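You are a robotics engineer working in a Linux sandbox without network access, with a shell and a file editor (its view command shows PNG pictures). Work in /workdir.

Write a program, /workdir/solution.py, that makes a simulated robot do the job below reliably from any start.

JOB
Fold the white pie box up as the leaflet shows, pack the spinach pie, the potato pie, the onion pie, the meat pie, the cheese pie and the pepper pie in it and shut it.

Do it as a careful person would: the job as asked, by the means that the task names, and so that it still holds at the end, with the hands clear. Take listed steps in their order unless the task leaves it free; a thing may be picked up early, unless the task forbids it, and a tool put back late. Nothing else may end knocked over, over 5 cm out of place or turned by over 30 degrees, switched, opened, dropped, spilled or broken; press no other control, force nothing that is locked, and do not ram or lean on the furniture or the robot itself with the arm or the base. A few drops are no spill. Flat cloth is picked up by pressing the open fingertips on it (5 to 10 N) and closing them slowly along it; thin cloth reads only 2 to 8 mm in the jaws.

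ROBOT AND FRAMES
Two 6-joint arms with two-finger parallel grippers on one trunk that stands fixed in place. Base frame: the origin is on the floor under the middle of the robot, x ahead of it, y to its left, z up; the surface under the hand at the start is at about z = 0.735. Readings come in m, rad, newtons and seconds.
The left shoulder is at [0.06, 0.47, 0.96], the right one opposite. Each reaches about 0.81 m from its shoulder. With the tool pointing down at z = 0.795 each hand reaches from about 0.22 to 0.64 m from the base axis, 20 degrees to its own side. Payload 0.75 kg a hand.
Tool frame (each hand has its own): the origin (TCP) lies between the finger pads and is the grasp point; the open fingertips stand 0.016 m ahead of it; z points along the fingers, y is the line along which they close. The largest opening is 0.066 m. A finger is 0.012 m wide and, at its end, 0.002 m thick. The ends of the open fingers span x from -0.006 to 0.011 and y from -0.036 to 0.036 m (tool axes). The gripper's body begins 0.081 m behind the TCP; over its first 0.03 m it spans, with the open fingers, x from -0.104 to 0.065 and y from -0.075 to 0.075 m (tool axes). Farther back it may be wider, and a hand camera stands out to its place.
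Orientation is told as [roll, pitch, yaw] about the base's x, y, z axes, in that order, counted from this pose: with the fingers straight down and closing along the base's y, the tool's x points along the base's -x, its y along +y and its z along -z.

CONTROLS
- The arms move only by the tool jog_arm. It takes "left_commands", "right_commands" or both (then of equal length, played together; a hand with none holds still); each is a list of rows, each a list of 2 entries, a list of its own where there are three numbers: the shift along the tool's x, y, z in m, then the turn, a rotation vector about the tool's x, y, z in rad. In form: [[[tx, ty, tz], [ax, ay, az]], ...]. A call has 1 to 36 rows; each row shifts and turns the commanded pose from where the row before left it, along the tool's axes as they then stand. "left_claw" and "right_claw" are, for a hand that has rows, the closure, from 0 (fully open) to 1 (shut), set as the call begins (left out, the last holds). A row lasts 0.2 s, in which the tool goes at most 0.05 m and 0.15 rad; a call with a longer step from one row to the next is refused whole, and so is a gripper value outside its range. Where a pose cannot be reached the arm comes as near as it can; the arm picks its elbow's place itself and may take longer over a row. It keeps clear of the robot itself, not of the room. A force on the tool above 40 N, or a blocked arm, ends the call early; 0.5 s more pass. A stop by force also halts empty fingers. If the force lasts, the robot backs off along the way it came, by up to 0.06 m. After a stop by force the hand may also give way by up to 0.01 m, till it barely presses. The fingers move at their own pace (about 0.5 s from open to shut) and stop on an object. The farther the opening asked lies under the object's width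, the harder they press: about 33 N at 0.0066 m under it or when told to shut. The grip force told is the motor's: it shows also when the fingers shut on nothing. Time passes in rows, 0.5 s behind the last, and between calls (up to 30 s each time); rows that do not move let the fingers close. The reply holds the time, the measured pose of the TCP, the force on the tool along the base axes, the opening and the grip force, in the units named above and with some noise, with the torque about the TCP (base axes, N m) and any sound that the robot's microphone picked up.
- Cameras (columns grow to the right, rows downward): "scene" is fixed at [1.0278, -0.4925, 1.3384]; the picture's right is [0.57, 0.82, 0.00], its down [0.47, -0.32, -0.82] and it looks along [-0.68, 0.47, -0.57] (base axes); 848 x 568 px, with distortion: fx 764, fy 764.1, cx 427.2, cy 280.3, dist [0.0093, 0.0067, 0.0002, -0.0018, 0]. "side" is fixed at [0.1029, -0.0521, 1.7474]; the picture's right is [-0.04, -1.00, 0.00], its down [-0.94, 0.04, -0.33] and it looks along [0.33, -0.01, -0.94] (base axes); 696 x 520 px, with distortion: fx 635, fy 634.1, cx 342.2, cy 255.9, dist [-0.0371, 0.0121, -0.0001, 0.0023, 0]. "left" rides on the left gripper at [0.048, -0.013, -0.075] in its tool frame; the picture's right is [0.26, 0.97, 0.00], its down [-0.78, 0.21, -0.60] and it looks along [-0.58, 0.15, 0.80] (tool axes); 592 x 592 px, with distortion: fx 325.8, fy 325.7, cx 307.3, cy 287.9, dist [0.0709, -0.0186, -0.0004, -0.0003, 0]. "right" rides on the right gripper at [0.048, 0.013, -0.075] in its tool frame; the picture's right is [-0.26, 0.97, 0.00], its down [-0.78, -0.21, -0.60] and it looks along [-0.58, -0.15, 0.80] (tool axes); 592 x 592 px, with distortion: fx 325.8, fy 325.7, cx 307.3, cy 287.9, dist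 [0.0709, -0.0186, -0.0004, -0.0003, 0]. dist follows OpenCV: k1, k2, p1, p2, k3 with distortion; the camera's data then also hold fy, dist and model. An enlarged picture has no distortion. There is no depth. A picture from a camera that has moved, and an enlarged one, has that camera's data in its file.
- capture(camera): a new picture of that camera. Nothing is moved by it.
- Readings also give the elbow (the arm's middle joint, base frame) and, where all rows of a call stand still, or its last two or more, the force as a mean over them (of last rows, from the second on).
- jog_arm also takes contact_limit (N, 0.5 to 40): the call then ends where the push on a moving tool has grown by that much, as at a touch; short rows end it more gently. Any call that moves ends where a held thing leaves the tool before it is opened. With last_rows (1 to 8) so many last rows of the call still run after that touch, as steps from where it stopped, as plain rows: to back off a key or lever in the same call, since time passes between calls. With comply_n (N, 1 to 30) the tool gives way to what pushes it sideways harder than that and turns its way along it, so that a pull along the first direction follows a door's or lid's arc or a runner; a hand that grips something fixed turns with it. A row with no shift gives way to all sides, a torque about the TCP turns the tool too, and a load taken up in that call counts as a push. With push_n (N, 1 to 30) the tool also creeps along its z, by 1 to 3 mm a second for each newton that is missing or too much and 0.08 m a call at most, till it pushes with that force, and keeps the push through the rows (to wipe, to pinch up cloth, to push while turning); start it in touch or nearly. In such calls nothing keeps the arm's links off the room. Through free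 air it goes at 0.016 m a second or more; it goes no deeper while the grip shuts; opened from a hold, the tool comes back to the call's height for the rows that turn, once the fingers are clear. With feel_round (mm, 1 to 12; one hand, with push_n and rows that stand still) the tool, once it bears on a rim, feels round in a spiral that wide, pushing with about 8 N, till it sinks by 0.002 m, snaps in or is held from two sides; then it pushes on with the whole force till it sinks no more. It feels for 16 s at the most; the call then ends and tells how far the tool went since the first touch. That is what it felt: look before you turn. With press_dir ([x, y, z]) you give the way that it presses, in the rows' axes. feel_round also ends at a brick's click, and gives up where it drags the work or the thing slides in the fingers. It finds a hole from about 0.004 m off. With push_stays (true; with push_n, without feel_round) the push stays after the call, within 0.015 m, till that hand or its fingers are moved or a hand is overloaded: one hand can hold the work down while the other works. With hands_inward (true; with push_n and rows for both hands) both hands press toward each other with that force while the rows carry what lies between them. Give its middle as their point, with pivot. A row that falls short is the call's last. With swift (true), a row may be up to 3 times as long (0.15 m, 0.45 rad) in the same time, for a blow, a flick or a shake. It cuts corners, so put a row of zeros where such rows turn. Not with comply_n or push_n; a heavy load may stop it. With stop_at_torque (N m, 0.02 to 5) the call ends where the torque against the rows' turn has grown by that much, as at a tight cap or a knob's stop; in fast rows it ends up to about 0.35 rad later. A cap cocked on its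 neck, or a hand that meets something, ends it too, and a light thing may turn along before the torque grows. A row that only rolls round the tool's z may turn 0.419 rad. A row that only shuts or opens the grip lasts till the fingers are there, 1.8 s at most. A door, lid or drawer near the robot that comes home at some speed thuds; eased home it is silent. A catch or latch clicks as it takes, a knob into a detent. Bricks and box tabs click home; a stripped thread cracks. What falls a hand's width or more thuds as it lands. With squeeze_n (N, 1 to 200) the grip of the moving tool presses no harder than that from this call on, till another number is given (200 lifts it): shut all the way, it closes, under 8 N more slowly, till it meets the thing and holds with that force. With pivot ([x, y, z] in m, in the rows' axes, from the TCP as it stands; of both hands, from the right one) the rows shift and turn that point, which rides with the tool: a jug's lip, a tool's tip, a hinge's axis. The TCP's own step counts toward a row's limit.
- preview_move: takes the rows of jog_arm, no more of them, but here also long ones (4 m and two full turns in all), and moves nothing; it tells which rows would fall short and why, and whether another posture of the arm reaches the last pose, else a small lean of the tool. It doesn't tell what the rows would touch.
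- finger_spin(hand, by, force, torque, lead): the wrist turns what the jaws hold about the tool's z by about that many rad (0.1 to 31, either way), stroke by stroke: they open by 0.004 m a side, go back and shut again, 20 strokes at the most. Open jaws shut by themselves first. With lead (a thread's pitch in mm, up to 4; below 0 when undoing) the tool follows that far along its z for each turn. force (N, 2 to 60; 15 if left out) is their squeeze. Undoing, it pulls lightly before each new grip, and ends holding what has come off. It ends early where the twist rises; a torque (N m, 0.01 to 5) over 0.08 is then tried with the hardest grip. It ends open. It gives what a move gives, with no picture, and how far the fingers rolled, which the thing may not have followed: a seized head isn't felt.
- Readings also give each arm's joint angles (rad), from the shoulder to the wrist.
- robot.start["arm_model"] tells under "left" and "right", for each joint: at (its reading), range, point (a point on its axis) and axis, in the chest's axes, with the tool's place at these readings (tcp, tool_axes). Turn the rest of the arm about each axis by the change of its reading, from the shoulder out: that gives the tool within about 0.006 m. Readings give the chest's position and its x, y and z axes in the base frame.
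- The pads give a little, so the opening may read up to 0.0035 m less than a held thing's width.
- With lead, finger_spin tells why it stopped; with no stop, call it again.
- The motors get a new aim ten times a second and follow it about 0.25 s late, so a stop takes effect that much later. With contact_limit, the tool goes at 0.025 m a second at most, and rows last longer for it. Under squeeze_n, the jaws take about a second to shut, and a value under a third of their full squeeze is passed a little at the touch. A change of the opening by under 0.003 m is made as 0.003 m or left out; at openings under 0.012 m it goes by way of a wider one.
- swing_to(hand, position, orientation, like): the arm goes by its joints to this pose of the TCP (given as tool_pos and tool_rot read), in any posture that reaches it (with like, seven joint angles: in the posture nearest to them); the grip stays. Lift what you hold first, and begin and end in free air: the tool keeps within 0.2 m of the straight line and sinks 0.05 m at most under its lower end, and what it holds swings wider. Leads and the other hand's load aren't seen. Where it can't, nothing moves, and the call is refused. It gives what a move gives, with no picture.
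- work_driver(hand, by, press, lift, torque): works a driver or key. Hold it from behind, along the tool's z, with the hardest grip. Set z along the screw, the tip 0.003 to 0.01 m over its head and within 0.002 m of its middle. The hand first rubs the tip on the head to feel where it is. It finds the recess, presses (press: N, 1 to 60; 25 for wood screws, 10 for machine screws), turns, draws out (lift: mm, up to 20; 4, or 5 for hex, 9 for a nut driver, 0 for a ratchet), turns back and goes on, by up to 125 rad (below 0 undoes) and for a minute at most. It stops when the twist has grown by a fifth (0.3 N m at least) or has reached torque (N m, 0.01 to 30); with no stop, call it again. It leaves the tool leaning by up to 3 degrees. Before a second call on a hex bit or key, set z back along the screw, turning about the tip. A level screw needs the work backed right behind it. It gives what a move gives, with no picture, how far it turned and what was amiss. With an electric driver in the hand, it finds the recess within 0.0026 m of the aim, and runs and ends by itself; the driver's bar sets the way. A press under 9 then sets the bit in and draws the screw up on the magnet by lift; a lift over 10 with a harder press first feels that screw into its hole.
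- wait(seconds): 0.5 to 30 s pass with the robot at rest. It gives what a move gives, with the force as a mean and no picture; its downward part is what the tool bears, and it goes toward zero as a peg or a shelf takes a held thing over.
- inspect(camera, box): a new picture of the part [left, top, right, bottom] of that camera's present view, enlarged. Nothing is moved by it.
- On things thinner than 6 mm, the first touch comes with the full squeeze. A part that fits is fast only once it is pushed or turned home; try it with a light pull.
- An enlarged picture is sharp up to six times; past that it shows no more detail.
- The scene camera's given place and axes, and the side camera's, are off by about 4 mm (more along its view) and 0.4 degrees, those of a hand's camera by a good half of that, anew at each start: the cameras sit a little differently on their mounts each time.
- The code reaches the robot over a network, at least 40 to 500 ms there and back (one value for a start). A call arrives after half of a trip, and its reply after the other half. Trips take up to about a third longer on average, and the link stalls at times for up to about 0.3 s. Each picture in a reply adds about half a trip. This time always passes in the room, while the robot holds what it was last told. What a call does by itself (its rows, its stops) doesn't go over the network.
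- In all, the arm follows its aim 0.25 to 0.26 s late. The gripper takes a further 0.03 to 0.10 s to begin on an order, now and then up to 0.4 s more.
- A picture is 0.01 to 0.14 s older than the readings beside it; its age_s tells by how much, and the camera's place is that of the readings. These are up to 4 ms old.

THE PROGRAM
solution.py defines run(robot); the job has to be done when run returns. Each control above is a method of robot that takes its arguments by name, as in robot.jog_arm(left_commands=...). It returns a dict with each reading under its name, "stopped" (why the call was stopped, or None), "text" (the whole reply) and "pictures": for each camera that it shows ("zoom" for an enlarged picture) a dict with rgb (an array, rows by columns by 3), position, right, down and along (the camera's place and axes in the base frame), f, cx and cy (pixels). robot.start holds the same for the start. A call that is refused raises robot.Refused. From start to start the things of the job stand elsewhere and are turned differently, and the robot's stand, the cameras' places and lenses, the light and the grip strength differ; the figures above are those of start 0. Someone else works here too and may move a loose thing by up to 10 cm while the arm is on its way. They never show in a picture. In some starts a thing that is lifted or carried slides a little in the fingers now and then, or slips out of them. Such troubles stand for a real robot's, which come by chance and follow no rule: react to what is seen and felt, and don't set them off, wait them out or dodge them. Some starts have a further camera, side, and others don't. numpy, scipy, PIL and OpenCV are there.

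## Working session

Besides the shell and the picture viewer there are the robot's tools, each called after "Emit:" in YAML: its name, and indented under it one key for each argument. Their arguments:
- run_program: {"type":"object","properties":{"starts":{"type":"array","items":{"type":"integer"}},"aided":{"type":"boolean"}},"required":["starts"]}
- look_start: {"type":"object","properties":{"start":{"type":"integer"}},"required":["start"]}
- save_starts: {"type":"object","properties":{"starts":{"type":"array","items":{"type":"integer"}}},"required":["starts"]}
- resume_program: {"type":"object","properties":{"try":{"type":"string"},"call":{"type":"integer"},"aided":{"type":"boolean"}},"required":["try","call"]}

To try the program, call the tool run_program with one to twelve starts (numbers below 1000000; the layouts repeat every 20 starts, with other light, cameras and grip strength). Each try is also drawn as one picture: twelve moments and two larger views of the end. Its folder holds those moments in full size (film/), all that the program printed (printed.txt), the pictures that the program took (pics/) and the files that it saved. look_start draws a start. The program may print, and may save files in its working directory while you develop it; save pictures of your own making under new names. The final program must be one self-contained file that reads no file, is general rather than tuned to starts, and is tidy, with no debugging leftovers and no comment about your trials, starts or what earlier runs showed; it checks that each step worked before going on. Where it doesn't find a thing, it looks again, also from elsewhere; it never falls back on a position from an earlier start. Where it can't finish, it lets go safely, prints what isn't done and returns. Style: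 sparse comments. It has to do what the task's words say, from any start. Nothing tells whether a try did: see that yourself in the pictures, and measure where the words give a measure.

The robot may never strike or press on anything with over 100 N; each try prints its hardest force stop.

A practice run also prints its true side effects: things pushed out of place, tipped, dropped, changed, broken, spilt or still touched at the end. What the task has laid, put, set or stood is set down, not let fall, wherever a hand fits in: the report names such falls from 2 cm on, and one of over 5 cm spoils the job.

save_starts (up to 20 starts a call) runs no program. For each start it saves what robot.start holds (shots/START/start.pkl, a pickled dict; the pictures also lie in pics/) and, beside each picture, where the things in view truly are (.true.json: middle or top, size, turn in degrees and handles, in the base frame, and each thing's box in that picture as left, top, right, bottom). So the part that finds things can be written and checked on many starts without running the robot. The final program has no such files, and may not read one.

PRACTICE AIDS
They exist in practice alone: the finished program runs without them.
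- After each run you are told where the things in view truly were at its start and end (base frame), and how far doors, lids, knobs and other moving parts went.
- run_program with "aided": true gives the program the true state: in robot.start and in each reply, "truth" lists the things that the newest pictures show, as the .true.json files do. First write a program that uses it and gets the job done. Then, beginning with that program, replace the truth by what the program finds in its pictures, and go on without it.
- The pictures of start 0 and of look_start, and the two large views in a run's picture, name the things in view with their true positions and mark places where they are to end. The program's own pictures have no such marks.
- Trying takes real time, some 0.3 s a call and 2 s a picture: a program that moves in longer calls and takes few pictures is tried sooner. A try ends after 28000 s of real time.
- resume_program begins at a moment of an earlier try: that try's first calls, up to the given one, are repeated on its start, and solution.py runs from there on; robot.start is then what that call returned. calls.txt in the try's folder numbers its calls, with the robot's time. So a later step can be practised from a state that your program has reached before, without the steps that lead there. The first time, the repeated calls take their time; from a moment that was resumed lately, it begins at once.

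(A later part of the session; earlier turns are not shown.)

```bash
cd /workdir && cat tools.py q.py dry.py clear.py show.py; cat runs/084_start27/log.txt | cut -c1-200 | head -150
```

```text
import pickle, json, numpy as np, cv2
from PIL import Image
def load(s): return pickle.load(open(f'/workdir/shots/{s}/start.pkl','rb'))
def truth(s):
    import glob
    out={}
    for f in glob.glob(f'/workdir/shots/{s}/pics/*.true.json'):
        for t in json.load(open(f))['things']: out[t['name']]=t
    return out
def montage(ims, cols, path, w=None):
    ims=[np.asarray(i) for i in ims]
    if w: ims=[cv2.resize(i,(w,int(i.shape[0]*w/i.shape[1])),interpolation=cv2.INTER_AREA) for i in ims]
    H=max(i.shape[0] for i in ims);W=max(i.shape[1] for i in ims)
    rows=(len(ims)+cols-1)//cols
    out=np.zeros((rows*H,cols*W,3),np.uint8)
    for k,i in enumerate(ims):
        if i.ndim==2: i=np.dstack([i]*3)
        out[(k//cols)*H:(k//cols)*H+i.shape[0],(k%cols)*W:(k%cols)*W+i.shape[1]]=i[...,:3]
    Image.fromarray(out).save(path)
def loadpic(path):
    j=json.load(open(path.replace('.png','.json')))
    p={k:(np.array(v) if isinstance(v,list) else v) for k,v in j.items()}
    p['rgb']=np.array(Image.open(path).convert('RGB'))
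    return p
def project(p,P):
    P=np.asarray(P,float); d=P-p['position']
    z=d@p['along']; x=d@p['right']/z; y=d@p['down']/z
    if p.get('dist') is not None:
        k1,k2,p1,p2,k3=p['dist']; r2=x*x+y*y; f=1+k1*r2+k2*r2*r2+k3*r2**3
        x,y=x*f+2*p1*x*y+p2*(r2+2*x*x), y*f+p1*(r2+2*y*y)+2*p2*x*y
    return np.stack([p['f']*x+p['cx'],p.get('fy',p['f'])*y+p['cy']],-1)
def ortho(p,c,yaw,z,ur,vr,res):
    a=np.radians(yaw); ex=np.array([np.cos(a),np.sin(a),0]); ey=np.array([-np.sin(a),np.cos(a),0])
    u=np.arange(ur[0],ur[1],res); v=np.arange(vr[0],vr[1],res)
    V,U=np.meshgrid(v,u)
    P=np.array([c[0],c[1],z])+U[...,None]*ex+V[...,None]*ey
    q=project(p,P).astype(np.float32)
    return cv2.remap(p['rgb'],q[...,0],q[...,1],cv2.INTER_CUBIC)
# quick console: python3 -i q.py  or  exec(open('q.py').read())
import os,glob,numpy as np
src=''.join(open(f).read() for f in sorted(glob.glob('/workdir/src/[a-w]_*.py')))+open('/workdir/src/x_dev.py').read().replace("open('log.txt', 'w')","__import__('sys').stdout")
exec(compile(src,'sol','exec'))
class _R: start=None; Refused=Exception
def ck(path):
    j=restore(_R(),base64.b64encode(open(path,'rb').read())); j.__class__=globals().get('Packing',Closing); return j
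def hlr(R):
    z=R[:3,2]; h=np.degrees(np.arctan2(z[1],z[0])); l=np.degrees(np.arccos(-z[2]))
    D=aim(h,l).T@R[:3,:3]; return np.round([h,l,np.degrees(np.arctan2(D[1,0],D[0,0]))])
# kinematic dry run of an experiment that starts from a checkpoint
import os,sys,runpy,numpy as np
os.makedirs('/tmp/dry',exist_ok=True); os.chdir('/tmp/dry')
src=open('/workdir/solution.py').read()
G={'__name__':'sol'}; exec(compile(src,'solution.py','exec'),G)
class Fake:
    Refused=Exception; start={}; n=0; rows=0
    def reply(self):
        r={'t':0,'text':'','stopped':None,'pictures':{'zoom':{'rgb':np.zeros((30,40,3),np.uint8)}}}
        for a in JOB.rig.arms:
            T=a.chain.fk(a.q_goal); q=np.zeros(7); q[a.chain.keep]=a.q_goal
            r[a.name+'_tool_pos']=T[:3,3]; r[a.name+'_tool_rot']=G['Rot'].from_matrix(T[:3,:3]@G['DOWN']).as_euler('xyz')
            r[a.name+'_joint angles']=q; r[a.name+'_opening']=self.op.get(a.name,a.opening)
            r[a.name+'_ft_force']=np.zeros(3); r[a.name+'_grip_force']=0; r[a.name+'_wrist_torque']=np.zeros(3)
        return r
    op={}
    def jog_arm(self,**k):
        self.n+=1; self.rows+=max(len(k.get(h+'_commands',[])) for h in('left','right'))
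        for h in('left','right'):
            if h+'_claw' in k: self.op[h]=0.066*(1-k[h+'_claw']) if k[h+'_claw']<1 else 0.04 if k.get('squeeze_n')==3 else 0.002
        return self.reply()
    def wait(self,**k): return self.reply()
    def capture(self,**k): return self.reply()
    def inspect(self,**k): return self.reply()
_r=G['restore']
def restore(robot,text):
    global JOB
    JOB=_r(robot,text); return JOB
G['restore']=restore
G['truestate']=lambda j:j.state; G['truebox']=G['log']=lambda *a:None; G['checkpoint']=lambda *a:None
G['peek']=G['handpeek']=G['snap']=lambda *a,**k:None
G['table_edge']=lambda *a:0.415; G['piepeek']=lambda *a:None; G['Packing'].find_pie=lambda j,n:j.pies[n]
G['flatlook']=lambda *a,**k:None; G['Job'].look=lambda *a,**k:None
sys.path.insert(0,'/workdir'); import clear
_m=G['Job'].move
def move(self,*ch,**k):
    global MOVE
    MOVE=(dict(self.state),ch); r=_m(self,*ch,**k); MOVE=None; return r
MOVE=None; G['Job'].move=move
_p=G['Rig'].play
def play(self,joints,claws=None,*a,**k):
    n=max(len(q) for q in joints.values()); worst={}
    ops={m:(0.066*(1-claws[m]) if claws and m in claws else m.opening) for m in self.arms}
    prev={m:m.q_goal for m in self.arms}; jump=0
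    for i in range(n):
        qs={m:(joints[m][min(i,len(joints[m])-1)] if m in joints else m.q_goal) for m in self.arms}
        jump=max(jump,*[np.abs(qs[m]-prev[m]).max() for m in qs]); prev=qs
        st=JOB.state if not MOVE else G['between'](MOVE[0],MOVE[1][0],(i+1)/n) if len(MOVE[1])==1 else None
        for key,v in clear.check(G,JOB,qs,ops,st).items(): worst[key]=min(worst.get(key,9),v)
    bad={key:round(v*1000) for key,v in worst.items() if v<0.011}
    if jump>0.3: bad['jump']=round(jump,2)
    if bad:
        fr=sys._getframe(1); where=[]
        while fr and fr.f_code.co_name!='<module>':
            if fr.f_code.co_name not in('follow','go','swing','grip','settle','move'): where.append(f'{fr.f_code.co_name}:{fr.f_lineno}')
            fr=fr.f_back
        print('tight',' '.join(where[:2]),bad)
    return _p(self,joints,claws,*a,**k)
G['Rig'].play=play
f=Fake(); G['experiment'](f); print('dry ok',f.n,'calls',f.rows,'rows')
# clearance model for planning (dev only)
import numpy as np
def boxpts(x,y,z,n=4):
    g=np.array(np.meshgrid(np.linspace(*x,n),np.linspace(*y,n),np.linspace(*z,n))).reshape(3,-1).T
    return g/1000
BODY=[((-35,30),(-75,75),(-125,-81)),((30,65),(-32,32),(-125,-68)),((-104,-30),(-25,25),(-160,-85)),((-35,35),(-35,35),(-235,-125))]
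BODYP=np.vstack([boxpts(*b,5) for b in BODY])
def fingerpts(o,t0=0):
    P=[]
    for s in(-1,1):
        for t in np.r_[np.arange(t0,30,4),np.arange(30,98,10)]:
            w=min(t,60)
            for x in (-1.6-.357*w,3,7.9+.2*w):
                for y in (o*500+.096*min(t,40),o*500+2+.44*min(t,75)): P.append((x,s*y,16-t))
    return np.array(P)/1000
def dbox(P,b):
    lo,hi=np.array(b).T/1000
    d=np.maximum(lo-P,P-hi); return np.linalg.norm(np.maximum(d,0),axis=1)+np.minimum(d.max(1),0)
def armpts(G,a,q,o):
    T=a.true(q); pts=a.chain.frames(q+a.offset)[1]
    w=G['apply'](T,[0,0,-.2]); e=pts[2]
    return T,G['apply'](T,BODYP),G['apply'](T,fingerpts(o)),np.linspace(w,e,7)
PLAT=((-300,190),(-700,700),(780,833)); TAB=((210,900),(-900,470),(700,735)); TRAY=((280,700),(-400,-150),(730,765))
def stand(P): return np.where((P[:,1]<.40)&(P[:,1]>-.17),(0.575+0.45*(P[:,2]-.735)-P[:,0])*.9,1)
def check(G,job,qs,ops,st):
    out={}; D={a:armpts(G,a,qs[a],ops[a]) for a in job.rig.arms}
    for a,(T,B,F,L) in D.items():
        n=a.name[0]; A=np.vstack([B,F])
        out[n+'plat']=min(dbox(A,PLAT).min(),dbox(L,PLAT).min()-.035); out[n+'tab']=dbox(B,TAB).min(); d=dbox(F,TAB).min(); out[n+'FINGERTABLE']=d if d<.002 else 1
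        out[n+'tray']=dbox(A,TRAY).min(); out[n+'stand']=min(stand(A).min(),stand(L).min()-.035)
        q=qs[a]; out[n+'sing']=abs(q[4])/10-.015; out[n+'lim']=min((q-a.chain.range[:,0]).min(),(a.chain.range[:,1]-q).min())/4
        if st is None: continue
        fr=G['placed'](st); P=np.vstack([G['apply'](fr[k],np.c_[e[0][::2],np.zeros(len(e[0][::2]))]) for k,e in G['EDGES'].items()])
        Q=G['apply'](G['inv'](T),P); out[n+'box']=min(dbox(Q,b).min() for b in BODY)
    (T1,B1,F1,L1),(T2,B2,F2,L2)=D.values()
    d=1
    for (T,_,_,_),(_,B,F,L) in ((D[job.left],D[job.right]),(D[job.right],D[job.left])):
        I=G['inv'](T)
        for b in BODY: d=min(d,dbox(G['apply'](I,np.vstack([B,F])),b).min(),dbox(G['apply'](I,L),b).min()-.035)
    out['hands']=min(d,np.linalg.norm(F1[:,None]-F2[None],axis=2).min(),np.linalg.norm(L1[:,None]-L2[None],axis=2).min()-.07)
    return out
import sys,glob; sys.path.insert(0,'/workdir')
from tools import *
d=sorted(glob.glob('/workdir/runs/*'))[-1] if len(sys.argv)<2 or sys.argv[1]=='-' else sorted(glob.glob(f'/workdir/runs/{sys.argv[1]}*'))[-1]
fs=sorted(glob.glob(d+'/peek_*.jpg')); print(d,len(fs))
if len(sys.argv)>2: fs=eval('fs['+sys.argv[2]+']')
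cols=int(sys.argv[3]) if len(sys.argv)>3 else (3 if len(fs)<=9 else 4)
if fs: montage([Image.open(f) for f in fs],cols,'/workdir/pics/m0.png',w=min(1200//cols,400))
STEP 0
left 1 0.03 [427.4  35.7   0.8]
left 2 0.17 [428.2  40.1   3.2]
left 3 0.26 [430.8  41.6   3.2]
left 4 0.38 [433.2  41.    3. ]
left 5 0.35 [433.8  40.6   2.9]
left 6 0.39 [434.5  41.3   2.8]
left 7 0.42 [435.1  42.    2.7]
left [ 0.1 -6.5  0.6 21.2 37.3 49.5  0.  -0.   1.7 -3.3  7.2 -0.  -0.1  0.1  0.1 -1.5  0.9 -0.2]
right 8 0.4 [433.1  40.9   2.4]
right 9 0.4 [434.5  42.8   2.7]
right 10 0.4 [436.   43.9   2.9]
right 11 0.43 [439.   45.1   3.2]
right 12 0.48 [438.5  44.7   3.2]
right 13 0.49 [440.   43.9   3.3]
right 14 0.51 [439.2  45.4   3.3]
right [ -4.8   5.8  -6.8  13.9   1.3 -83.   -0.1   0.3  -0.2  -1.5  -0.7  -0.4  -0.1  -0.    0.1   3.8   0.   -0.2]
look 36 over CHANGE x=-0.1 y=-2.6 yaw=-0.1
CHECKPOINT 01 36
STEP 1
edge 0.469095151551068
look left [414.1 134.6 736.8] [0.  0.1 2.8] 0.95 314
take lip 0.0034
CHECKPOINT 02 50
STEP 2
look 56 take ('side', 1) CHANGE x=-7.6 y=-8.2 yaw=-2.0
take ('side', 1) 0.0019
@ 61 folded front=-2 lid=3 side+=139 ear+=-5 lip=-4 x=418.8 y=49.7 yaw=-0.4 z -3 tilt 41
@ 67 off lip=-2 x=375.3 y=48.1 yaw=-0.2 z 0 tilt 62
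CHECKPOINT 03 68
STEP 3
look 74 take ('side', -1) CHANGE lid=-3 lip=-3 x=-26.6 y=-6.3 yaw=-1.4 pitch=-6
take ('side', -1) 0.0019
@ 80 folded side-=140 ear-=-6 front=2 lid=11 top=2 x=377.9 y=53.2 yaw=0.6 z -6 tilt 6
@ 88 off side-=82 side+=80 x=411.5 y=53.7 yaw=-0.3 z -20 tilt 0
look 94 over CHANGE side-=-2 ear-=-3 side+=-4 x=1.4 y=-1.4 yaw=-0.3 pitch=7
CHECKPOINT 04 95
STEP 4
@ 103 ('heel', 1) side-=82 heel+=167 side+=75 x=411.2 y=53.7 yaw=-0.0 z -1 tilt 0
@ 106 off side-=82 heel+=98 side+=75 x=411.2 y=53.7 yaw=-0.0 z -1 tilt 0
@ 110 ('heel', -1) side-=67 heel-=169 side+=75 x=420.8 y=46.5 yaw=-2.7 z -1 tilt 0
@ 113 off side-=66 heel-=100 side+=75 x=421.1 y=45.6 yaw=-2.3 z -1 tilt 0
look 119 over CHANGE side-=-16 heel-=5 heel+=3 side+=-4 x=7.1 y=-7.3 yaw=-2.4
CHECKPOINT 05 119
STEP 5
@ 127 ('ear', 1) side-=66 heel-=98 heel+=95 side+=76 ear+=140 x=418.6 y=46.2 yaw=-2.7 z -1 tilt 0
@ 130 off side-=66 heel-=98 heel+=95 side+=76 ear+=82 x=418.6 y=46.2 yaw=-2.7 z -1 tilt 0
@ 133 square side-=66 heel-=98 heel+=95 side+=82 ear+=82 x=418.6 y=46.2 yaw=-2.7 z -1 tilt 0
@ 138 ('ear', -1) side-=80 heel-=98 ear-=150 heel+=95 side+=81 x=418.4 y=46.2 yaw=-2.6 z -1 tilt 0
@ 141 off side-=75 heel-=98 ear-=87 heel+=95 side+=81 x=418.4 y=46.2 yaw=-2.6 z -1 tilt 0
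look 147 over CHANGE side-=9 heel-=-2 ear-=6 heel+=-3 x=-1.8 y=1.5 yaw=0.1
CHECKPOINT 06 147
STEP 6
look 153 take ('side', -1) CHANGE x=0.0 y=0.1 yaw=-0.0
take ('side', -1) 0.0019
@ 157 tilted side-=88 heel-=98 ear-=87 heel+=95 x=410.3 y=85.6 yaw=-0.1 z -4 tilt 25
look 162 take inner CHANGE x=1.0 y=5.5 yaw=0.2
take inner 0.0019
@ 165 taken side-=87 heel-=98 ear-=87 front=10 top=12 ear+=82 inner=17 x=409.4 y=86.3 yaw=0.3 z -4 tilt 26
@ 167 up side-=90 heel-=98 ear-=89 front=74 top=6 ear+=86 inner=9 x=411.1 y=84.9 yaw=0.6 z -1 tilt 0
@ 172 off side-=91 heel-=98 ear-=87 front=40 ear+=82 inner=6 x=408.1 y=82.2 yaw=0.0 z -2 tilt 0
CHECKPOINT 07 172
STEP 7
@ 176 over side-=90 heel-=98 ear-=108 front=91 top=49 ear+=99 inner=21 x=407.9 y=82.6 yaw=-0.0 z -2 tilt 0
@ 178 down side-=91 heel-=98 ear-=90 front=88 top=86 ear+=89 inner=64 x=408.1 y=83.3 yaw=0.0 z -2 tilt 0
[-41.8 -83.3  15.7]
@ 180 pinch 0.0084 side-=91 heel-=98 ear-=90 front=90 top=70 ear+=90 inner=110 x=407.4 y=82.6 yaw=-0.2 z -1 tilt 0
@ 183 light 0.0089 side-=91 heel-=98 ear-=90 front=90 top=70 ear+=90 inner=110 x=406.4 y=81.3 yaw=-0.9 z -2 tilt 0
CHECKPOINT 08 183
STEP 8
look 190 pinched CHANGE ear-=2 side+=7 top=2 ear+=8 inner=-2 x=-0.7 y=-2.3 yaw=-0.7
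# 197 ['heard: click, click']
@ 198 push 8 0.0089 10.2 [-39.8 -93.   13.1] [ 40.1 -98.5  45.6] side-=90 ear-=90 front=90 heel+=95 side+=89 top=80 ear+=90 inner=100 x=409.1 y=75.6 yaw=-0.6 z 1 tilt 0
@ 203 off side-=90 ear-=90 front=89 heel+=95 side+=89 top=80 ear+=90 inner=99 x=406.4 y=0.3 yaw=-0.2 z 1 tilt 0
CHECKPOINT 09 203
STEP 9
look 209 over CHANGE x=-2.9 y=0.1 yaw=0.4
CHECKPOINT 10 210
STEP 10
look 216 take ('side', -1) CHANGE x=0.0 y=0.2 yaw=0.0
take ('side', -1) 0.0019
@ 220 pitched side-=90 heel-=98 back=-2 ear-=90 heel+=95 inner=99 x=431.8 y=-2.5 yaw=-3.6 z -1 tilt 14
look 226 take ('wing', -1) CHANGE x=2.3 y=-4.5 yaw=-0.8 pitch=2
take ('wing', -1) 0.0019
@ 234 off side-=88 heel-=98 back=-2 ear-=90 heel+=95 wing-=57 inner=99 x=442.1 y=-4.1 yaw=-0.7 z -3 tilt 12
look 240 take ('wing', 1) CHANGE side-=-2 x=0.9 y=-4.0 yaw=-0.4 roll=-2 pitch=3
take ('wing', 1) 0.0019
@ 248 off side-=92 heel-=98 back=-2 ear-=90 heel+=95 inner=99 wing+=57 x=390.9 y=-10.3 yaw=-2.0 z 3 tilt 9
look 254 take lip CHANGE side-=3 x=1.3 y=-3.4 yaw=-0.8 roll=2 pitch=3
take lip 0.0019
@ 262 off side-=92 heel-=98 back=-2 ear-=90 heel+=95 inner=99 lip=57 x=401.7 y=-15.1 yaw=-2.3 z -2 tilt 6
CHECKPOINT 11 264
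STEP 11
look 269 over CHANGE back=2 x=2.1 y=-3.0 yaw=-1.0 pitch=2
look 274 flap CHANGE x=0.2 y=1.0 yaw=0.2
@ 284 flat side-=92 heel-=98 ear-=90 wing-=167 lip=57 wing+=57 x=392.3 y=-12.0 yaw=-2.8 z -1 tilt 1
look 292 over CHANGE x=0.1 y=-0.6 yaw=-0.5
look 297 flap CHANGE x=-0.1 y=0.5 yaw=0.0
@ 307 flat side-=92 heel-=98 heel+=95 wing-=99 lip=57 wing+=172 x=391.8 y=-10.1 yaw=-2.3 z -1 tilt 0
look 315 over CHANGE x=-1.1 y=3.4 yaw=1.6
look 320 flap CHANGE wing-=2 wing+=5 x=0.1 y=0.4 yaw=0.0
@ 328 flat side-=92 heel-=98 ear-=90 wing-=99 lip=122 wing+=102 x=391.3 y=-8.4 yaw=-1.7 z 1 tilt 0
look 336 over CHANGE x=-0.5 y=-2.2 yaw=-0.6
CHECKPOINT 12 336
STEP 12
take ('wing', -1) 0.0019
@ 346 lifted ear-=90 front=89 lid=7 wing-=97 side+=88 top=80 ear+=90 inner=99 x=391.7 y=-10.3 yaw=-2.9 z 0 tilt 0
@ 351 off side-=92 ear-=90 front=89 wing-=96 side+=88 top=80 ear+=90 inner=99 x=391.7 y=-10.2 yaw=-3.0 z 0 tilt 0
look 356 lifted CHANGE x=0.6 y=0.0 yaw=-0.7
@ 360 up back=91 front=89 lid=12 side+=88 top=80 ear+=90 inner=99 wing+=102 x=391.9 y=-0.3 yaw=-3.0 z 0 tilt 0
@ 365 off ear-=90 front=89 side+=88 top=80 ear+=90 inner=99 lip=71 x=392.4 y=1.2 yaw=-4.6 z 0 tilt 0
CHECKPOINT 13 365
STEP 13
look 372 over CHANGE lid=-6 x=-1.6 y=1.6 yaw=-0.2
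spinach 84 8 opening 0.0434 5.6 [ 0.6 -1.1 -0.3]
@ 379 spinach gripped in hand [-1.7  0.7 -4.5] box [ 101.  -191.6   13.5] yaw -96.0 tilt 0
@ 382 spinach carried 0.0425 in hand [-0.7 -0.  -5. ] box [-32.9 -54.9  73.5] yaw -93.0 tilt 1
look 386 carrying CHANGE x=-0.5 y=-0.4 yaw=0.3
@ 389 spinach down 0.0425 in hand [-0.8 -0.5 -4.3] box [-35.7 -53.5  12.5] yaw -93.0 tilt 0
@ 392 spinach off in hand [ 8.6 -0.1 64. ] box [-36.7 -53.5  12.5] yaw -93.0 tilt 0
potato 93 8 opening 0.0434 6.5 [0.6 1.6 1.1]
@ 398 potato gripped in hand [ 0.1  0.7 -3.3] box [ 180.4 -186.5   13.5] yaw -87.0 tilt 0
@ 401 potato carried 0.0408 in hand [ 1.3  0.6 -2.6] box [33.7 -0.8 72.5] yaw -94.0 tilt 1
@ 404 potato down 0.0408 in hand [ 1.3 -0.1 -2.5] box [33.4  3.2 12.5] yaw -93.0 tilt 0
@ 407 potato off in hand [ 8.4  2.4 65.7] box [33.4  3.2 12.5] yaw -93.0 tilt 0
onion 42 20 opening 0.043 9.4 [-1.5 -0.8 -0.3]
@ 414 onion gripped in hand [-4.   3.9 -2.7] box [ 258.2 -180.5   13.5] yaw -78.0 tilt 0
@ 417 onion carried 0.0396 in hand [-2.   5.2 -2.6] box [-40.2  52.5  73.5] yaw -32.0 tilt 0
@ 420 onion down 0.0396 in hand [-2.5  5.1 -2.5] box [-40.3  55.4  12.5] yaw -32.0 tilt 0
@ 423 onion off in hand [22.3  6.2 62. ] box [-40.3  55.4  12.5] yaw -32.0 tilt 0
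meat 84 8 opening 0.0403 6.0 [-0.1  0.9  0.6]
@ 430 meat gripped in hand [ 0.4  0.7 -3.9] box [ 107.7 -271.4   13.5] yaw -96.0 tilt 0
@ 433 meat carried 0.0391 in hand [ 0.5 -0.2 -3.5] box [ 37.5 -56.7  73.5] yaw -93.0 tilt 1
@ 436 meat down 0.0391 in hand [ 0.6  0.4 -3.8] box [ 35.3 -52.8  13.5] yaw -93.0 tilt 0
@ 439 meat off in hand [ 8.9 -1.5 63.8] box [ 35.3 -52.8  12.5] yaw -93.0 tilt 0
cheese 93 8 opening 0.0406 6.9 [2.1 1.5 0.3]
@ 444 cheese gripped in hand [ 0.   0.2 -4.1] box [ 190.5 -266.1   13.5] yaw -86.0 tilt 0
@ 447 cheese carried 0.0391 in hand [ 1.5  0.4 -4.1] box [-33.4  -2.3  74.5] yaw -92.0 tilt 1
@ 450 cheese down 0.0391 in hand [ 1.2  0.5 -4.1] box [-35.5  -0.4  12.5] yaw -92.0 tilt 0
@ 453 cheese off in hand [11.3  0.2 64.7] box [-35.5  -0.4  12.5] yaw -92.0 tilt 0
pepper 12 20 opening 0.0408 7.2 [ 0.7 -0.4 -0.5]
@ 460 pepper gripped in hand [-1.4 -1.6 -3.9] box [ 269.5 -265.    13.5] yaw -77.0 tilt 0
@ 463 pepper carried 0.0389 in hand [ 0.7  0.8 -4. ] box [35.9 53.4 70.5] yaw -2.0 tilt 1
look 467 carrying CHANGE heel-=-2 back=-14 heel+=2 x=-0.4 y=-2.8 yaw=-0.4
@ 470 pepper down 0.0389 in hand [ 0.6  0.5 -4.6] box [36.8 55.6 15.5] yaw -2.0 tilt 1
@ 473 pepper off in hand [20.6 -1.2 62.6] box [36.8 55.6 12.5] yaw -2.0 tilt 0
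look 478 over CHANGE x=-0.0 y=-0.1 yaw=0.0
CHECKPOINT 14 478
STEP 14
[  1.6 -90.6  38.6] 0.0144
```

View /workdir/pics/m1.png

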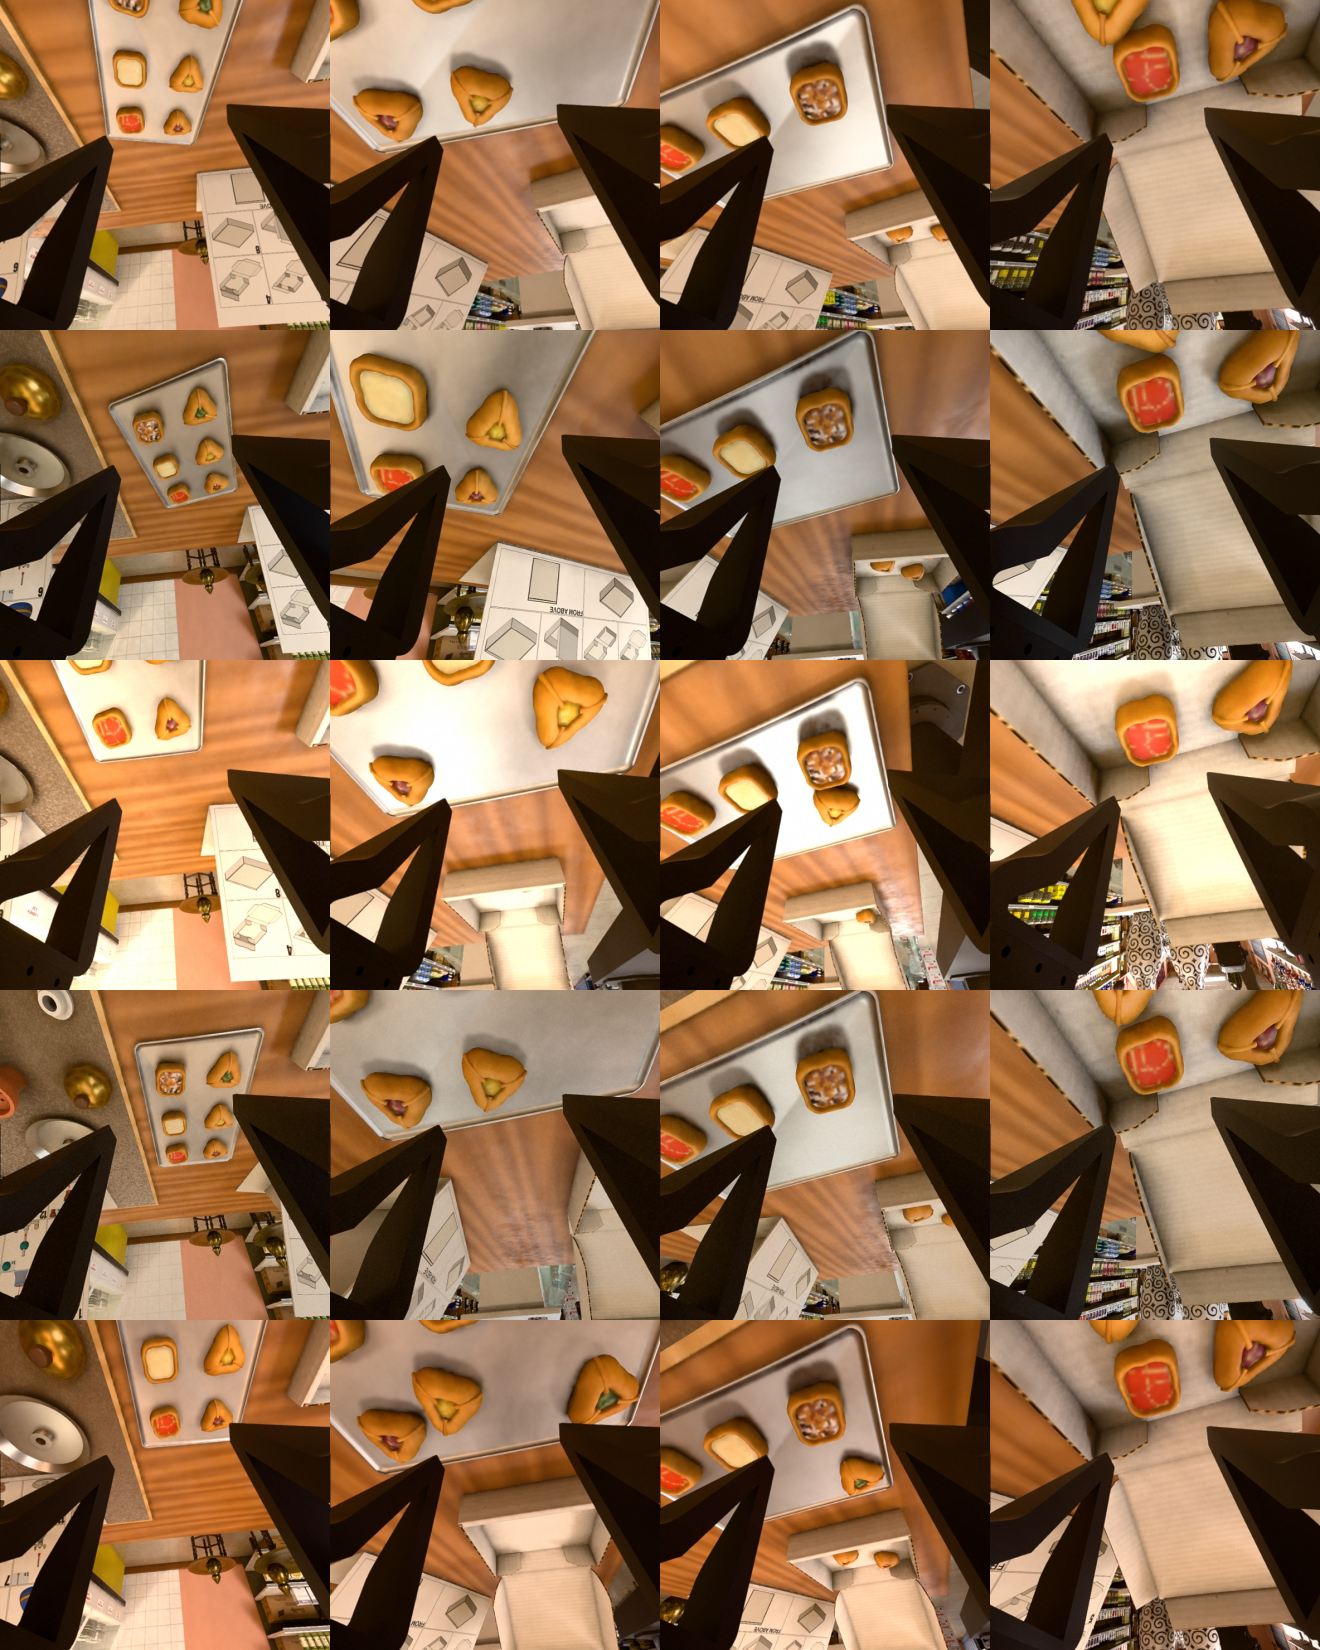

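```bash
cd /workdir && for s in 25 34 21 23; do echo == $s; grep -E "spinach|potato|onion|meat|cheese|pepper|stopped|^#" runs/084_start$s/log.txt | cut -c1-150 | head -44; done; ls runs/084_start25 | head -80 | tr '\n' ' '; cat runs/084_start25/printed.txt | head -30
```

```text
== 25
# 206 ['heard: click, click']
spinach -35 8 opening 0.0406 6.3 [ 0.6 -0.   0.4]
@ 387 spinach gripped in hand [ -0.3 -11.2  -4. ] box [-123.5 -291.    13.5] yaw -96.0 tilt 0
@ 390 spinach carried 0.0389 in hand [ 0.9  1.  -4.3] box [-35.  -54.3  73.5] yaw 31.0 tilt 1
@ 397 spinach down 0.0389 in hand [ 1.3  0.5 -4.4] box [-37.9 -55.7  12.5] yaw 31.0 tilt 0
@ 400 spinach off in hand [14.4  5.4 61.6] box [-38.9 -55.7  12.5] yaw 29.0 tilt 0
potato 94 8 opening 0.0538 2.2 [-1.   0.9  0.3]
@ 408 potato gripped in hand [ 0.2  2.  -4.2] box [-103.9 -308.7   13.5] yaw -87.0 tilt 0
stopped: stopped in row 2 (right hand): the held thing left the tool; the commanded pose is now the measured one
@ 412 potato carried 0.0 in hand [310.9 152.5  11.3] box [-107.9 -308.6   13.5] yaw -92.0 tilt 0
onion 43 8 opening 0.0415 7.9 [-0.9 -0.1  0.2]
@ 420 onion gripped in hand [-1.8  5.8 -4. ] box [  38.1 -279.2   13.5] yaw -78.0 tilt 0
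@ 423 onion carried 0.0377 in hand [-4.  10.6 -3.8] box [-43.4  54.5  70.5] yaw -29.0 tilt 1
@ 426 onion down 0.0374 in hand [-3.5  9.9 -3.6] box [-45.3  56.6  12.5] yaw -29.0 tilt 0
@ 429 onion off in hand [ 5.4 11.5 62.9] box [-45.3  58.6  12.5] yaw -28.0 tilt 0
meat 85 8 opening 0.0545 2.7 [-1.5 -0.3  0.4]
@ 435 meat gripped in hand [-0.9 -0.5 -3.9] box [-116.6 -361.4   13.5] yaw -96.0 tilt 0
@ 438 meat carried 0.0377 in hand [-1.5  5.2  9.4] box [ 32.3 -50.9  58.5] yaw -91.0 tilt 2
@ 441 meat down 0.0386 in hand [-1.2  4.9  3.7] box [ 30.4 -47.9  12.5] yaw -88.0 tilt 2
@ 444 meat off in hand [ 4.3  4.2 59.9] box [ 29.4 -48.8  12.5] yaw -88.0 tilt 0
cheese 94 8 opening 0.0439 4.9 [-1.   1.3  0.3]
@ 450 cheese gripped in hand [ 0.3  5.  -4.1] box [ -41.6 -362.7   13.5] yaw -87.0 tilt 0
stopped: stopped in row 4 (right hand): the held thing left the tool; the commanded pose is now the measured one
@ 454 cheese carried 0.0 in hand [364.4  12.5  10.8] box [ -45.6 -362.6   13.5] yaw -88.0 tilt 0
pepper 103 26 opening 0.0626 1.7 [-0.9  1.4  0.5]
@ 462 pepper gripped in hand [ 0.2 -0.5 -3.3] box [  44.4 -364.5   13.5] yaw -77.0 tilt 0
@ 465 pepper carried 0.0372 in hand [5.2 5.  8.4] box [31.6 52.2 56.5] yaw -91.0 tilt 1
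@ 472 pepper down 0.0374 in hand [4.8 5.2 5.3] box [31.3 59.7 12.5] yaw -91.0 tilt 3
@ 475 pepper off in hand [24.4  2.2 60.4] box [30.3 59.7 12.5] yaw -91.0 tilt 0
== 34
# 200 ['heard: click, click']
spinach 83 8 opening 0.0566 2.6 [-2.6  1.3  3.4]
@ 383 spinach gripped in hand [-0.   6.4 -1. ] box [ -58.2 -200.    13.5] yaw -99.0 tilt 0
stopped: stopped in row 3 (right hand): the held thing left the tool; the commanded pose is now the measured one
@ 387 spinach carried 0.0 in hand [149.7  27.1  29.3] box [ -63.3 -198.1   13.5] yaw -104.0 tilt 0
potato 92 8 opening 0.0468 2.0 [-0.3  0.5 -0.6]
@ 394 potato gripped in hand [-1.6 10.7 -4.9] box [  44.2 -220.1   13.5] yaw -90.0 tilt 0
@ 397 potato carried 0.042 in hand [-0.2  9.2 -5.4] box [27.  -0.4 75.5] yaw -93.0 tilt 0
@ 400 potato down 0.042 in hand [-0.8  9.2 -4.6] box [25.   0.6 12.5] yaw -93.0 tilt 1
@ 403 potato off in hand [11.1  9.4 66.7] box [25.   0.6 12.5] yaw -93.0 tilt 0
onion 101 8 opening 0.0446 6.2 [ 0.5 -1.3 -0.2]
@ 410 onion gripped in hand [-2.  10.5 -4.4] box [ 100.9 -206.    13.5] yaw -81.0 tilt 0
@ 413 onion carried 0.0432 in hand [ 1.1  9.2 -4.1] box [-43.   52.3  74.5] yaw -93.0 tilt 0
@ 416 onion down 0.0432 in hand [ 0.1  9.1 -4.1] box [-46.   52.3  12.5] yaw -93.0 tilt 0
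@ 419 onion off in hand [14.5 14.8 64.7] box [-50.   52.2  12.5] yaw -93.0 tilt 0
meat 83 8 opening 0.0444 1.3 [-0.4 -0.3 -0.1]
@ 426 meat gripped in hand [-0.7  9.7 -4.5] box [ -56.7 -281.    13.5] yaw -99.0 tilt 0
@ 429 meat carried 0.0401 in hand [-1.5  9.3 -2.7] box [ 26.  -53.4  71.5] yaw -93.0 tilt 12
@ 432 meat down 0.0401 in hand [-0.9  9.3 -4.1] box [ 26.  -50.4  13.5] yaw -93.0 tilt 3
@ 435 meat off in hand [ 8.2  7.6 66. ] box [ 26.  -50.4  12.5] yaw -93.0 tilt 0
cheese 92 8 opening 0.0413 5.6 [ 1.9  1.8 -0.2]
@ 440 cheese gripped in hand [ 0.8 10.  -4.8] box [  25.3 -282.5   13.5] yaw -90.0 tilt 0
@ 443 cheese carried 0.0384 in hand [ 0.9  9.6 -4.8] box [-44.   -1.7  74.5] yaw -93.0 tilt 1
@ 446 cheese down 0.0384 in hand [ 1.3  9.2 -4.2] box [-45.   -1.7  12.5] yaw -93.0 tilt 1
@ 449 cheese off in hand [12.9  9.4 63.6] box [-45.   -1.7  12.5] yaw -93.0 tilt 0
pepper 101 20 opening 0.0422 1.4 [3.1 0.2 1.4]
@ 457 pepper gripped in hand [-2.5 11.  -1.6] box [ 105.4 -284.    13.5] yaw -81.0 tilt 0
@ 460 pepper carried 0.0398 in hand [ 0.2  9.3 -3.1] box [27.  53.6 73.5] yaw -93.0 tilt 0
@ 467 pepper down 0.0398 in hand [ 0.3  8.7 -2.3] box [27.6 56.6 13.5] yaw -93.0 tilt 0
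@ 470 pepper off in hand [24.8  7.9 65.6] box [27.6 56.6 12.5] yaw -93.0 tilt 0
stopped: stopped in row 19 (left hand): the force on the tool passed its limit at 40 N (the readings are from after the stop); th
== 21
# 201 ['heard: click, click']
spinach 71 8 opening 0.0448 3.5 [-1.2  2.7  0. ]
@ 384 spinach gripped in hand [ 1.3  9.7 -4.6] box [ -11.2 -228.1   13.5] yaw -111.0 tilt 0
@ 387 spinach carried 0.0402 in hand [-2.3  9.2  0.7] box [-44.8 -50.9  65.5] yaw -91.0 tilt 5
@ 394 spinach down 0.041 in hand [-2.3  9.6 -1.6] box [-46.7 -49.5  12.5] yaw -92.0 tilt 1
@ 397 spinach off in hand [ 7.1 14.3 64.4] box [-50.7 -50.5  12.5] yaw -93.0 tilt 0
potato 80 8 opening 0.0416 7.5 [ 1.7  1.8 -0.2]
@ 402 potato gripped in hand [-0.1  9.8 -4.6] box [  68.8 -248.4   13.5] yaw -102.0 tilt 0
@ 405 potato carried 0.0413 in hand [-1.2  9.6 -4.6] box [25.7  2.  71.5] yaw -92.0 tilt 1
@ 408 potato down 0.0413 in hand [-1.4  9.7 -4.3] box [27.7  5.9 16.5] yaw -92.0 tilt 1
@ 411 potato off in hand [ 5.3  9.1 67.8] box [27.7  5.9 12.5] yaw -92.0 tilt 0
onion 89 8 opening 0.0435 5.7 [ 0.9 -0.7  1.4]
@ 419 onion gripped in hand [-0.9  9.9 -2.9] box [ 145.6 -271.    13.5] yaw -93.0 tilt 0
@ 422 onion carried 0.0424 in hand [-1.2  9.1 -2.2] box [-41.9  52.5  70.5] yaw -91.0 tilt 1
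@ 425 onion down 0.0424 in hand [-0.3  9.7 -2.7] box [-45.9  53.5  12.5] yaw -91.0 tilt 0
@ 428 onion off in hand [ 8.7 10.5 63.7] box [-45.9  55.5  12.5] yaw -91.0 tilt 0
meat 71 8 opening 0.0394 5.8 [2.4 0.5 0.5]
@ 435 meat gripped in hand [-1.1  9.2 -3.8] box [ -22.7 -306.7   13.5] yaw -112.0 tilt 0
@ 438 meat carried 0.0383 in hand [-3.6  9.8 -4. ] box [ 24.3 -52.   72.5] yaw -92.0 tilt 1
@ 441 meat down 0.0383 in hand [-3.7  9.2 -3.6] box [ 24.3 -49.   12.5] yaw -92.0 tilt 0
@ 444 meat off in hand [ 7.2 11.2 66.6] box [ 24.3 -49.   12.5] yaw -92.0 tilt 0
cheese 80 8 opening 0.0421 2.9 [ 2.1  1.7 -0.1]
@ 449 cheese gripped in hand [ 0.6  9.  -4.7] box [  54.2 -328.3   13.5] yaw -102.0 tilt 0
@ 452 cheese carried 0.037 in hand [-1.2  9.7 -2.4] box [-42.3   0.5  69.5] yaw -91.0 tilt 7
@ 455 cheese down 0.037 in hand [-1.3 10.  -3.3] box [-46.3   1.5  12.5] yaw -90.0 tilt 0
@ 458 cheese off in hand [10.8 11.5 64.3] box [-46.3   1.5  12.5] yaw -90.0 tilt 0
pepper 89 20 opening 0.041 7.3 [1.7 0.2 0.3]
@ 466 pepper gripped in hand [-0.8  9.7 -3.3] box [ 131.  -348.9   13.5] yaw -93.0 tilt 0
@ 469 pepper carried 0.0386 in hand [-0.7  9.4 -3.2] box [25.1 55.  74.5] yaw -91.0 tilt 1
@ 476 pepper down 0.0386 in hand [-0.   9.3 -2.9] box [27.6 55.9 12.5] yaw -93.0 tilt 0
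@ 479 pepper off in hand [21.1  8.4 64.3] box [27.5 56.9 12.5] yaw -93.0 tilt 0
stopped: stopped in row 4 (left hand): the force on the tool passed its limit at 40 N (the readings are from after the stop); the
== 23
# 196 ['heard: click, click']
spinach 38 8 opening 0.042 1.7 [-1.6 -1.4  0.1]
@ 378 spinach gripped in hand [-0.9  4.2 -4.2] box [  80.3 -228.7   13.5] yaw -82.0 tilt 0
@ 381 spinach carried 0.0421 in hand [-0.8  6.4 -3.5] box [-40.4 -55.2  70.5] yaw -31.0 tilt 1
@ 388 spinach down 0.0421 in hand [ 0.4  6.2 -4.2] box [-40.3 -52.5  14.5] yaw -31.0 tilt 0
@ 391 spinach off in hand [ 8.2  5.7 64.1] box [-40.3 -52.5  12.5] yaw -31.0 tilt 0
potato 47 8 opening 0.0416 0.1 [ 1.   1.  -0.2]
@ 397 potato gripped in hand [ 0.6  4.3 -4.8] box [ 157.2 -206.4   13.5] yaw -73.0 tilt 0
@ 400 potato carried 0.0415 in hand [ 0.8  6.1 -4.3] box [29.9 -0.4 71.5] yaw -31.0 tilt 1
@ 403 potato down 0.0415 in hand [ 1.1  6.5 -4.5] box [27.9 -2.4 12.5] yaw -30.0 tilt 1
@ 406 potato off in hand [13.7  7.5 62.7] box [28.9 -2.4 12.5] yaw -30.0 tilt 0
onion 56 20 opening 0.0426 9.9 [1.3 1.9 0.3]
@ 411 onion gripped in hand [ 1.4  5.9 -4.1] box [ 232.9 -186.1   13.5] yaw -63.0 tilt 0
@ 414 onion carried 0.0374 in hand [ 2.   6.3 -3.9] box [-37.9  47.5  69.5] yaw -30.0 tilt 1
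@ 417 onion down 0.0374 in hand [ 2.3  6.5 -3.6] box [-40.   52.5  13.5] yaw -30.0 tilt 0
@ 420 onion off in hand [24.   5.1 61.8] box [-40.   52.5  12.5] yaw -30.0 tilt 0
meat 98 8 opening 0.0407 7.0 [ 1.2 -0.   0.7]
@ 426 meat gripped in hand [-0.5  0.2 -3.6] box [ 108.8 -307.1   13.5] yaw -81.0 tilt 0
@ 429 meat carried 0.039 in hand [-0.8  1.3 -3.4] box [ 36.7 -55.3  71.5] yaw -90.0 tilt 1
@ 432 meat down 0.0391 in hand [-0.3  0.4 -4.5] box [ 32.7 -55.3  12.5] yaw -90.0 tilt 0
@ 435 meat off in hand [12.8  3.8 64.6] box [ 32.7 -55.3  12.5] yaw -90.0 tilt 0
cheese 17 8 opening 0.04 5.4 [ 1.9 -0.1  1. ]
@ 440 cheese gripped in hand [ 1.7 -0.3 -3.6] box [ 185.5 -286.9   13.5] yaw -72.0 tilt 0
@ 443 cheese carried 0.0389 in hand [ 2.4  1.  -2.7] box [-33.1  -3.4  69.5] yaw 0.0 tilt 1
@ 446 cheese down 0.0389 in hand [ 2.5  1.1 -3. ] box [-35.1  -1.4  12.5] yaw 0.0 tilt 0
@ 449 cheese off in hand [13.1  1.4 64.5] box [-35.1  -2.4  12.5] yaw 0.0 tilt 0
pepper 26 20 opening 0.0398 7.7 [2.1 1.6 3.3]
@ 457 pepper gripped in hand [ 1.5 -1.  -0.9] box [ 263.2 -264.6   13.5] yaw -63.0 tilt 0
@ 460 pepper carried 0.038 in hand [ 2.9  1.8 -1.1] box [36.  52.7 69.5] yaw 0.0 tilt 1
@ 467 pepper down 0.0381 in hand [ 2.6  0.9 -0.9] box [36.7 52.8 12.5] yaw -1.0 tilt 0
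@ 470 pepper off in hand [23.3 -0.1 60.6] box [36.7 52.8 12.5] yaw -1.0 tilt 0
calls.txt ck_01.pkl ck_02.pkl ck_03.pkl ck_04.pkl ck_05.pkl ck_06.pkl ck_07.pkl ck_08.pkl ck_09.pkl ck_10.pkl ck_11.pkl ck_12.pkl ck_13.pkl ck_14.pkl ck_15.pkl ck_16.pkl film film.png log.txt peek_0061.jpg peek_0067.jpg peek_0080.jpg peek_0088.jpg peek_0103.jpg peek_0106.jpg peek_0110.jpg peek_0113.jpg peek_0127.jpg peek_0130.jpg peek_0133.jpg peek_0138.jpg peek_0141.jpg peek_0157.jpg peek_0165.jpg peek_0167.jpg peek_0172.jpg peek_0176.jpg peek_0178.jpg peek_0180.jpg peek_0183.jpg peek_0199.jpg peek_0201.jpg peek_0203.jpg peek_0205.jpg peek_0207.jpg peek_0212.jpg peek_0229.jpg peek_0243.jpg peek_0257.jpg peek_0271.jpg peek_0293.jpg peek_0316.jpg peek_0337.jpg peek_0355.jpg peek_0360.jpg peek_0369.jpg peek_0374.jpg peek_0484.jpg peek_0487.jpg peek_0489.jpg peek_0491.jpg peek_0493.jpg peek_0496.jpg peek_0499.jpg peek_0501.jpg peek_0504.jpg peek_0506.jpg pics printed.txt rec_0036.pkl rec_0056.pkl rec_0074.pkl rec_0094.pkl rec_0119.pkl rec_0147.pkl rec_0153.pkl rec_0162.pkl rec_0190.pkl rec_0218.pkl 
```

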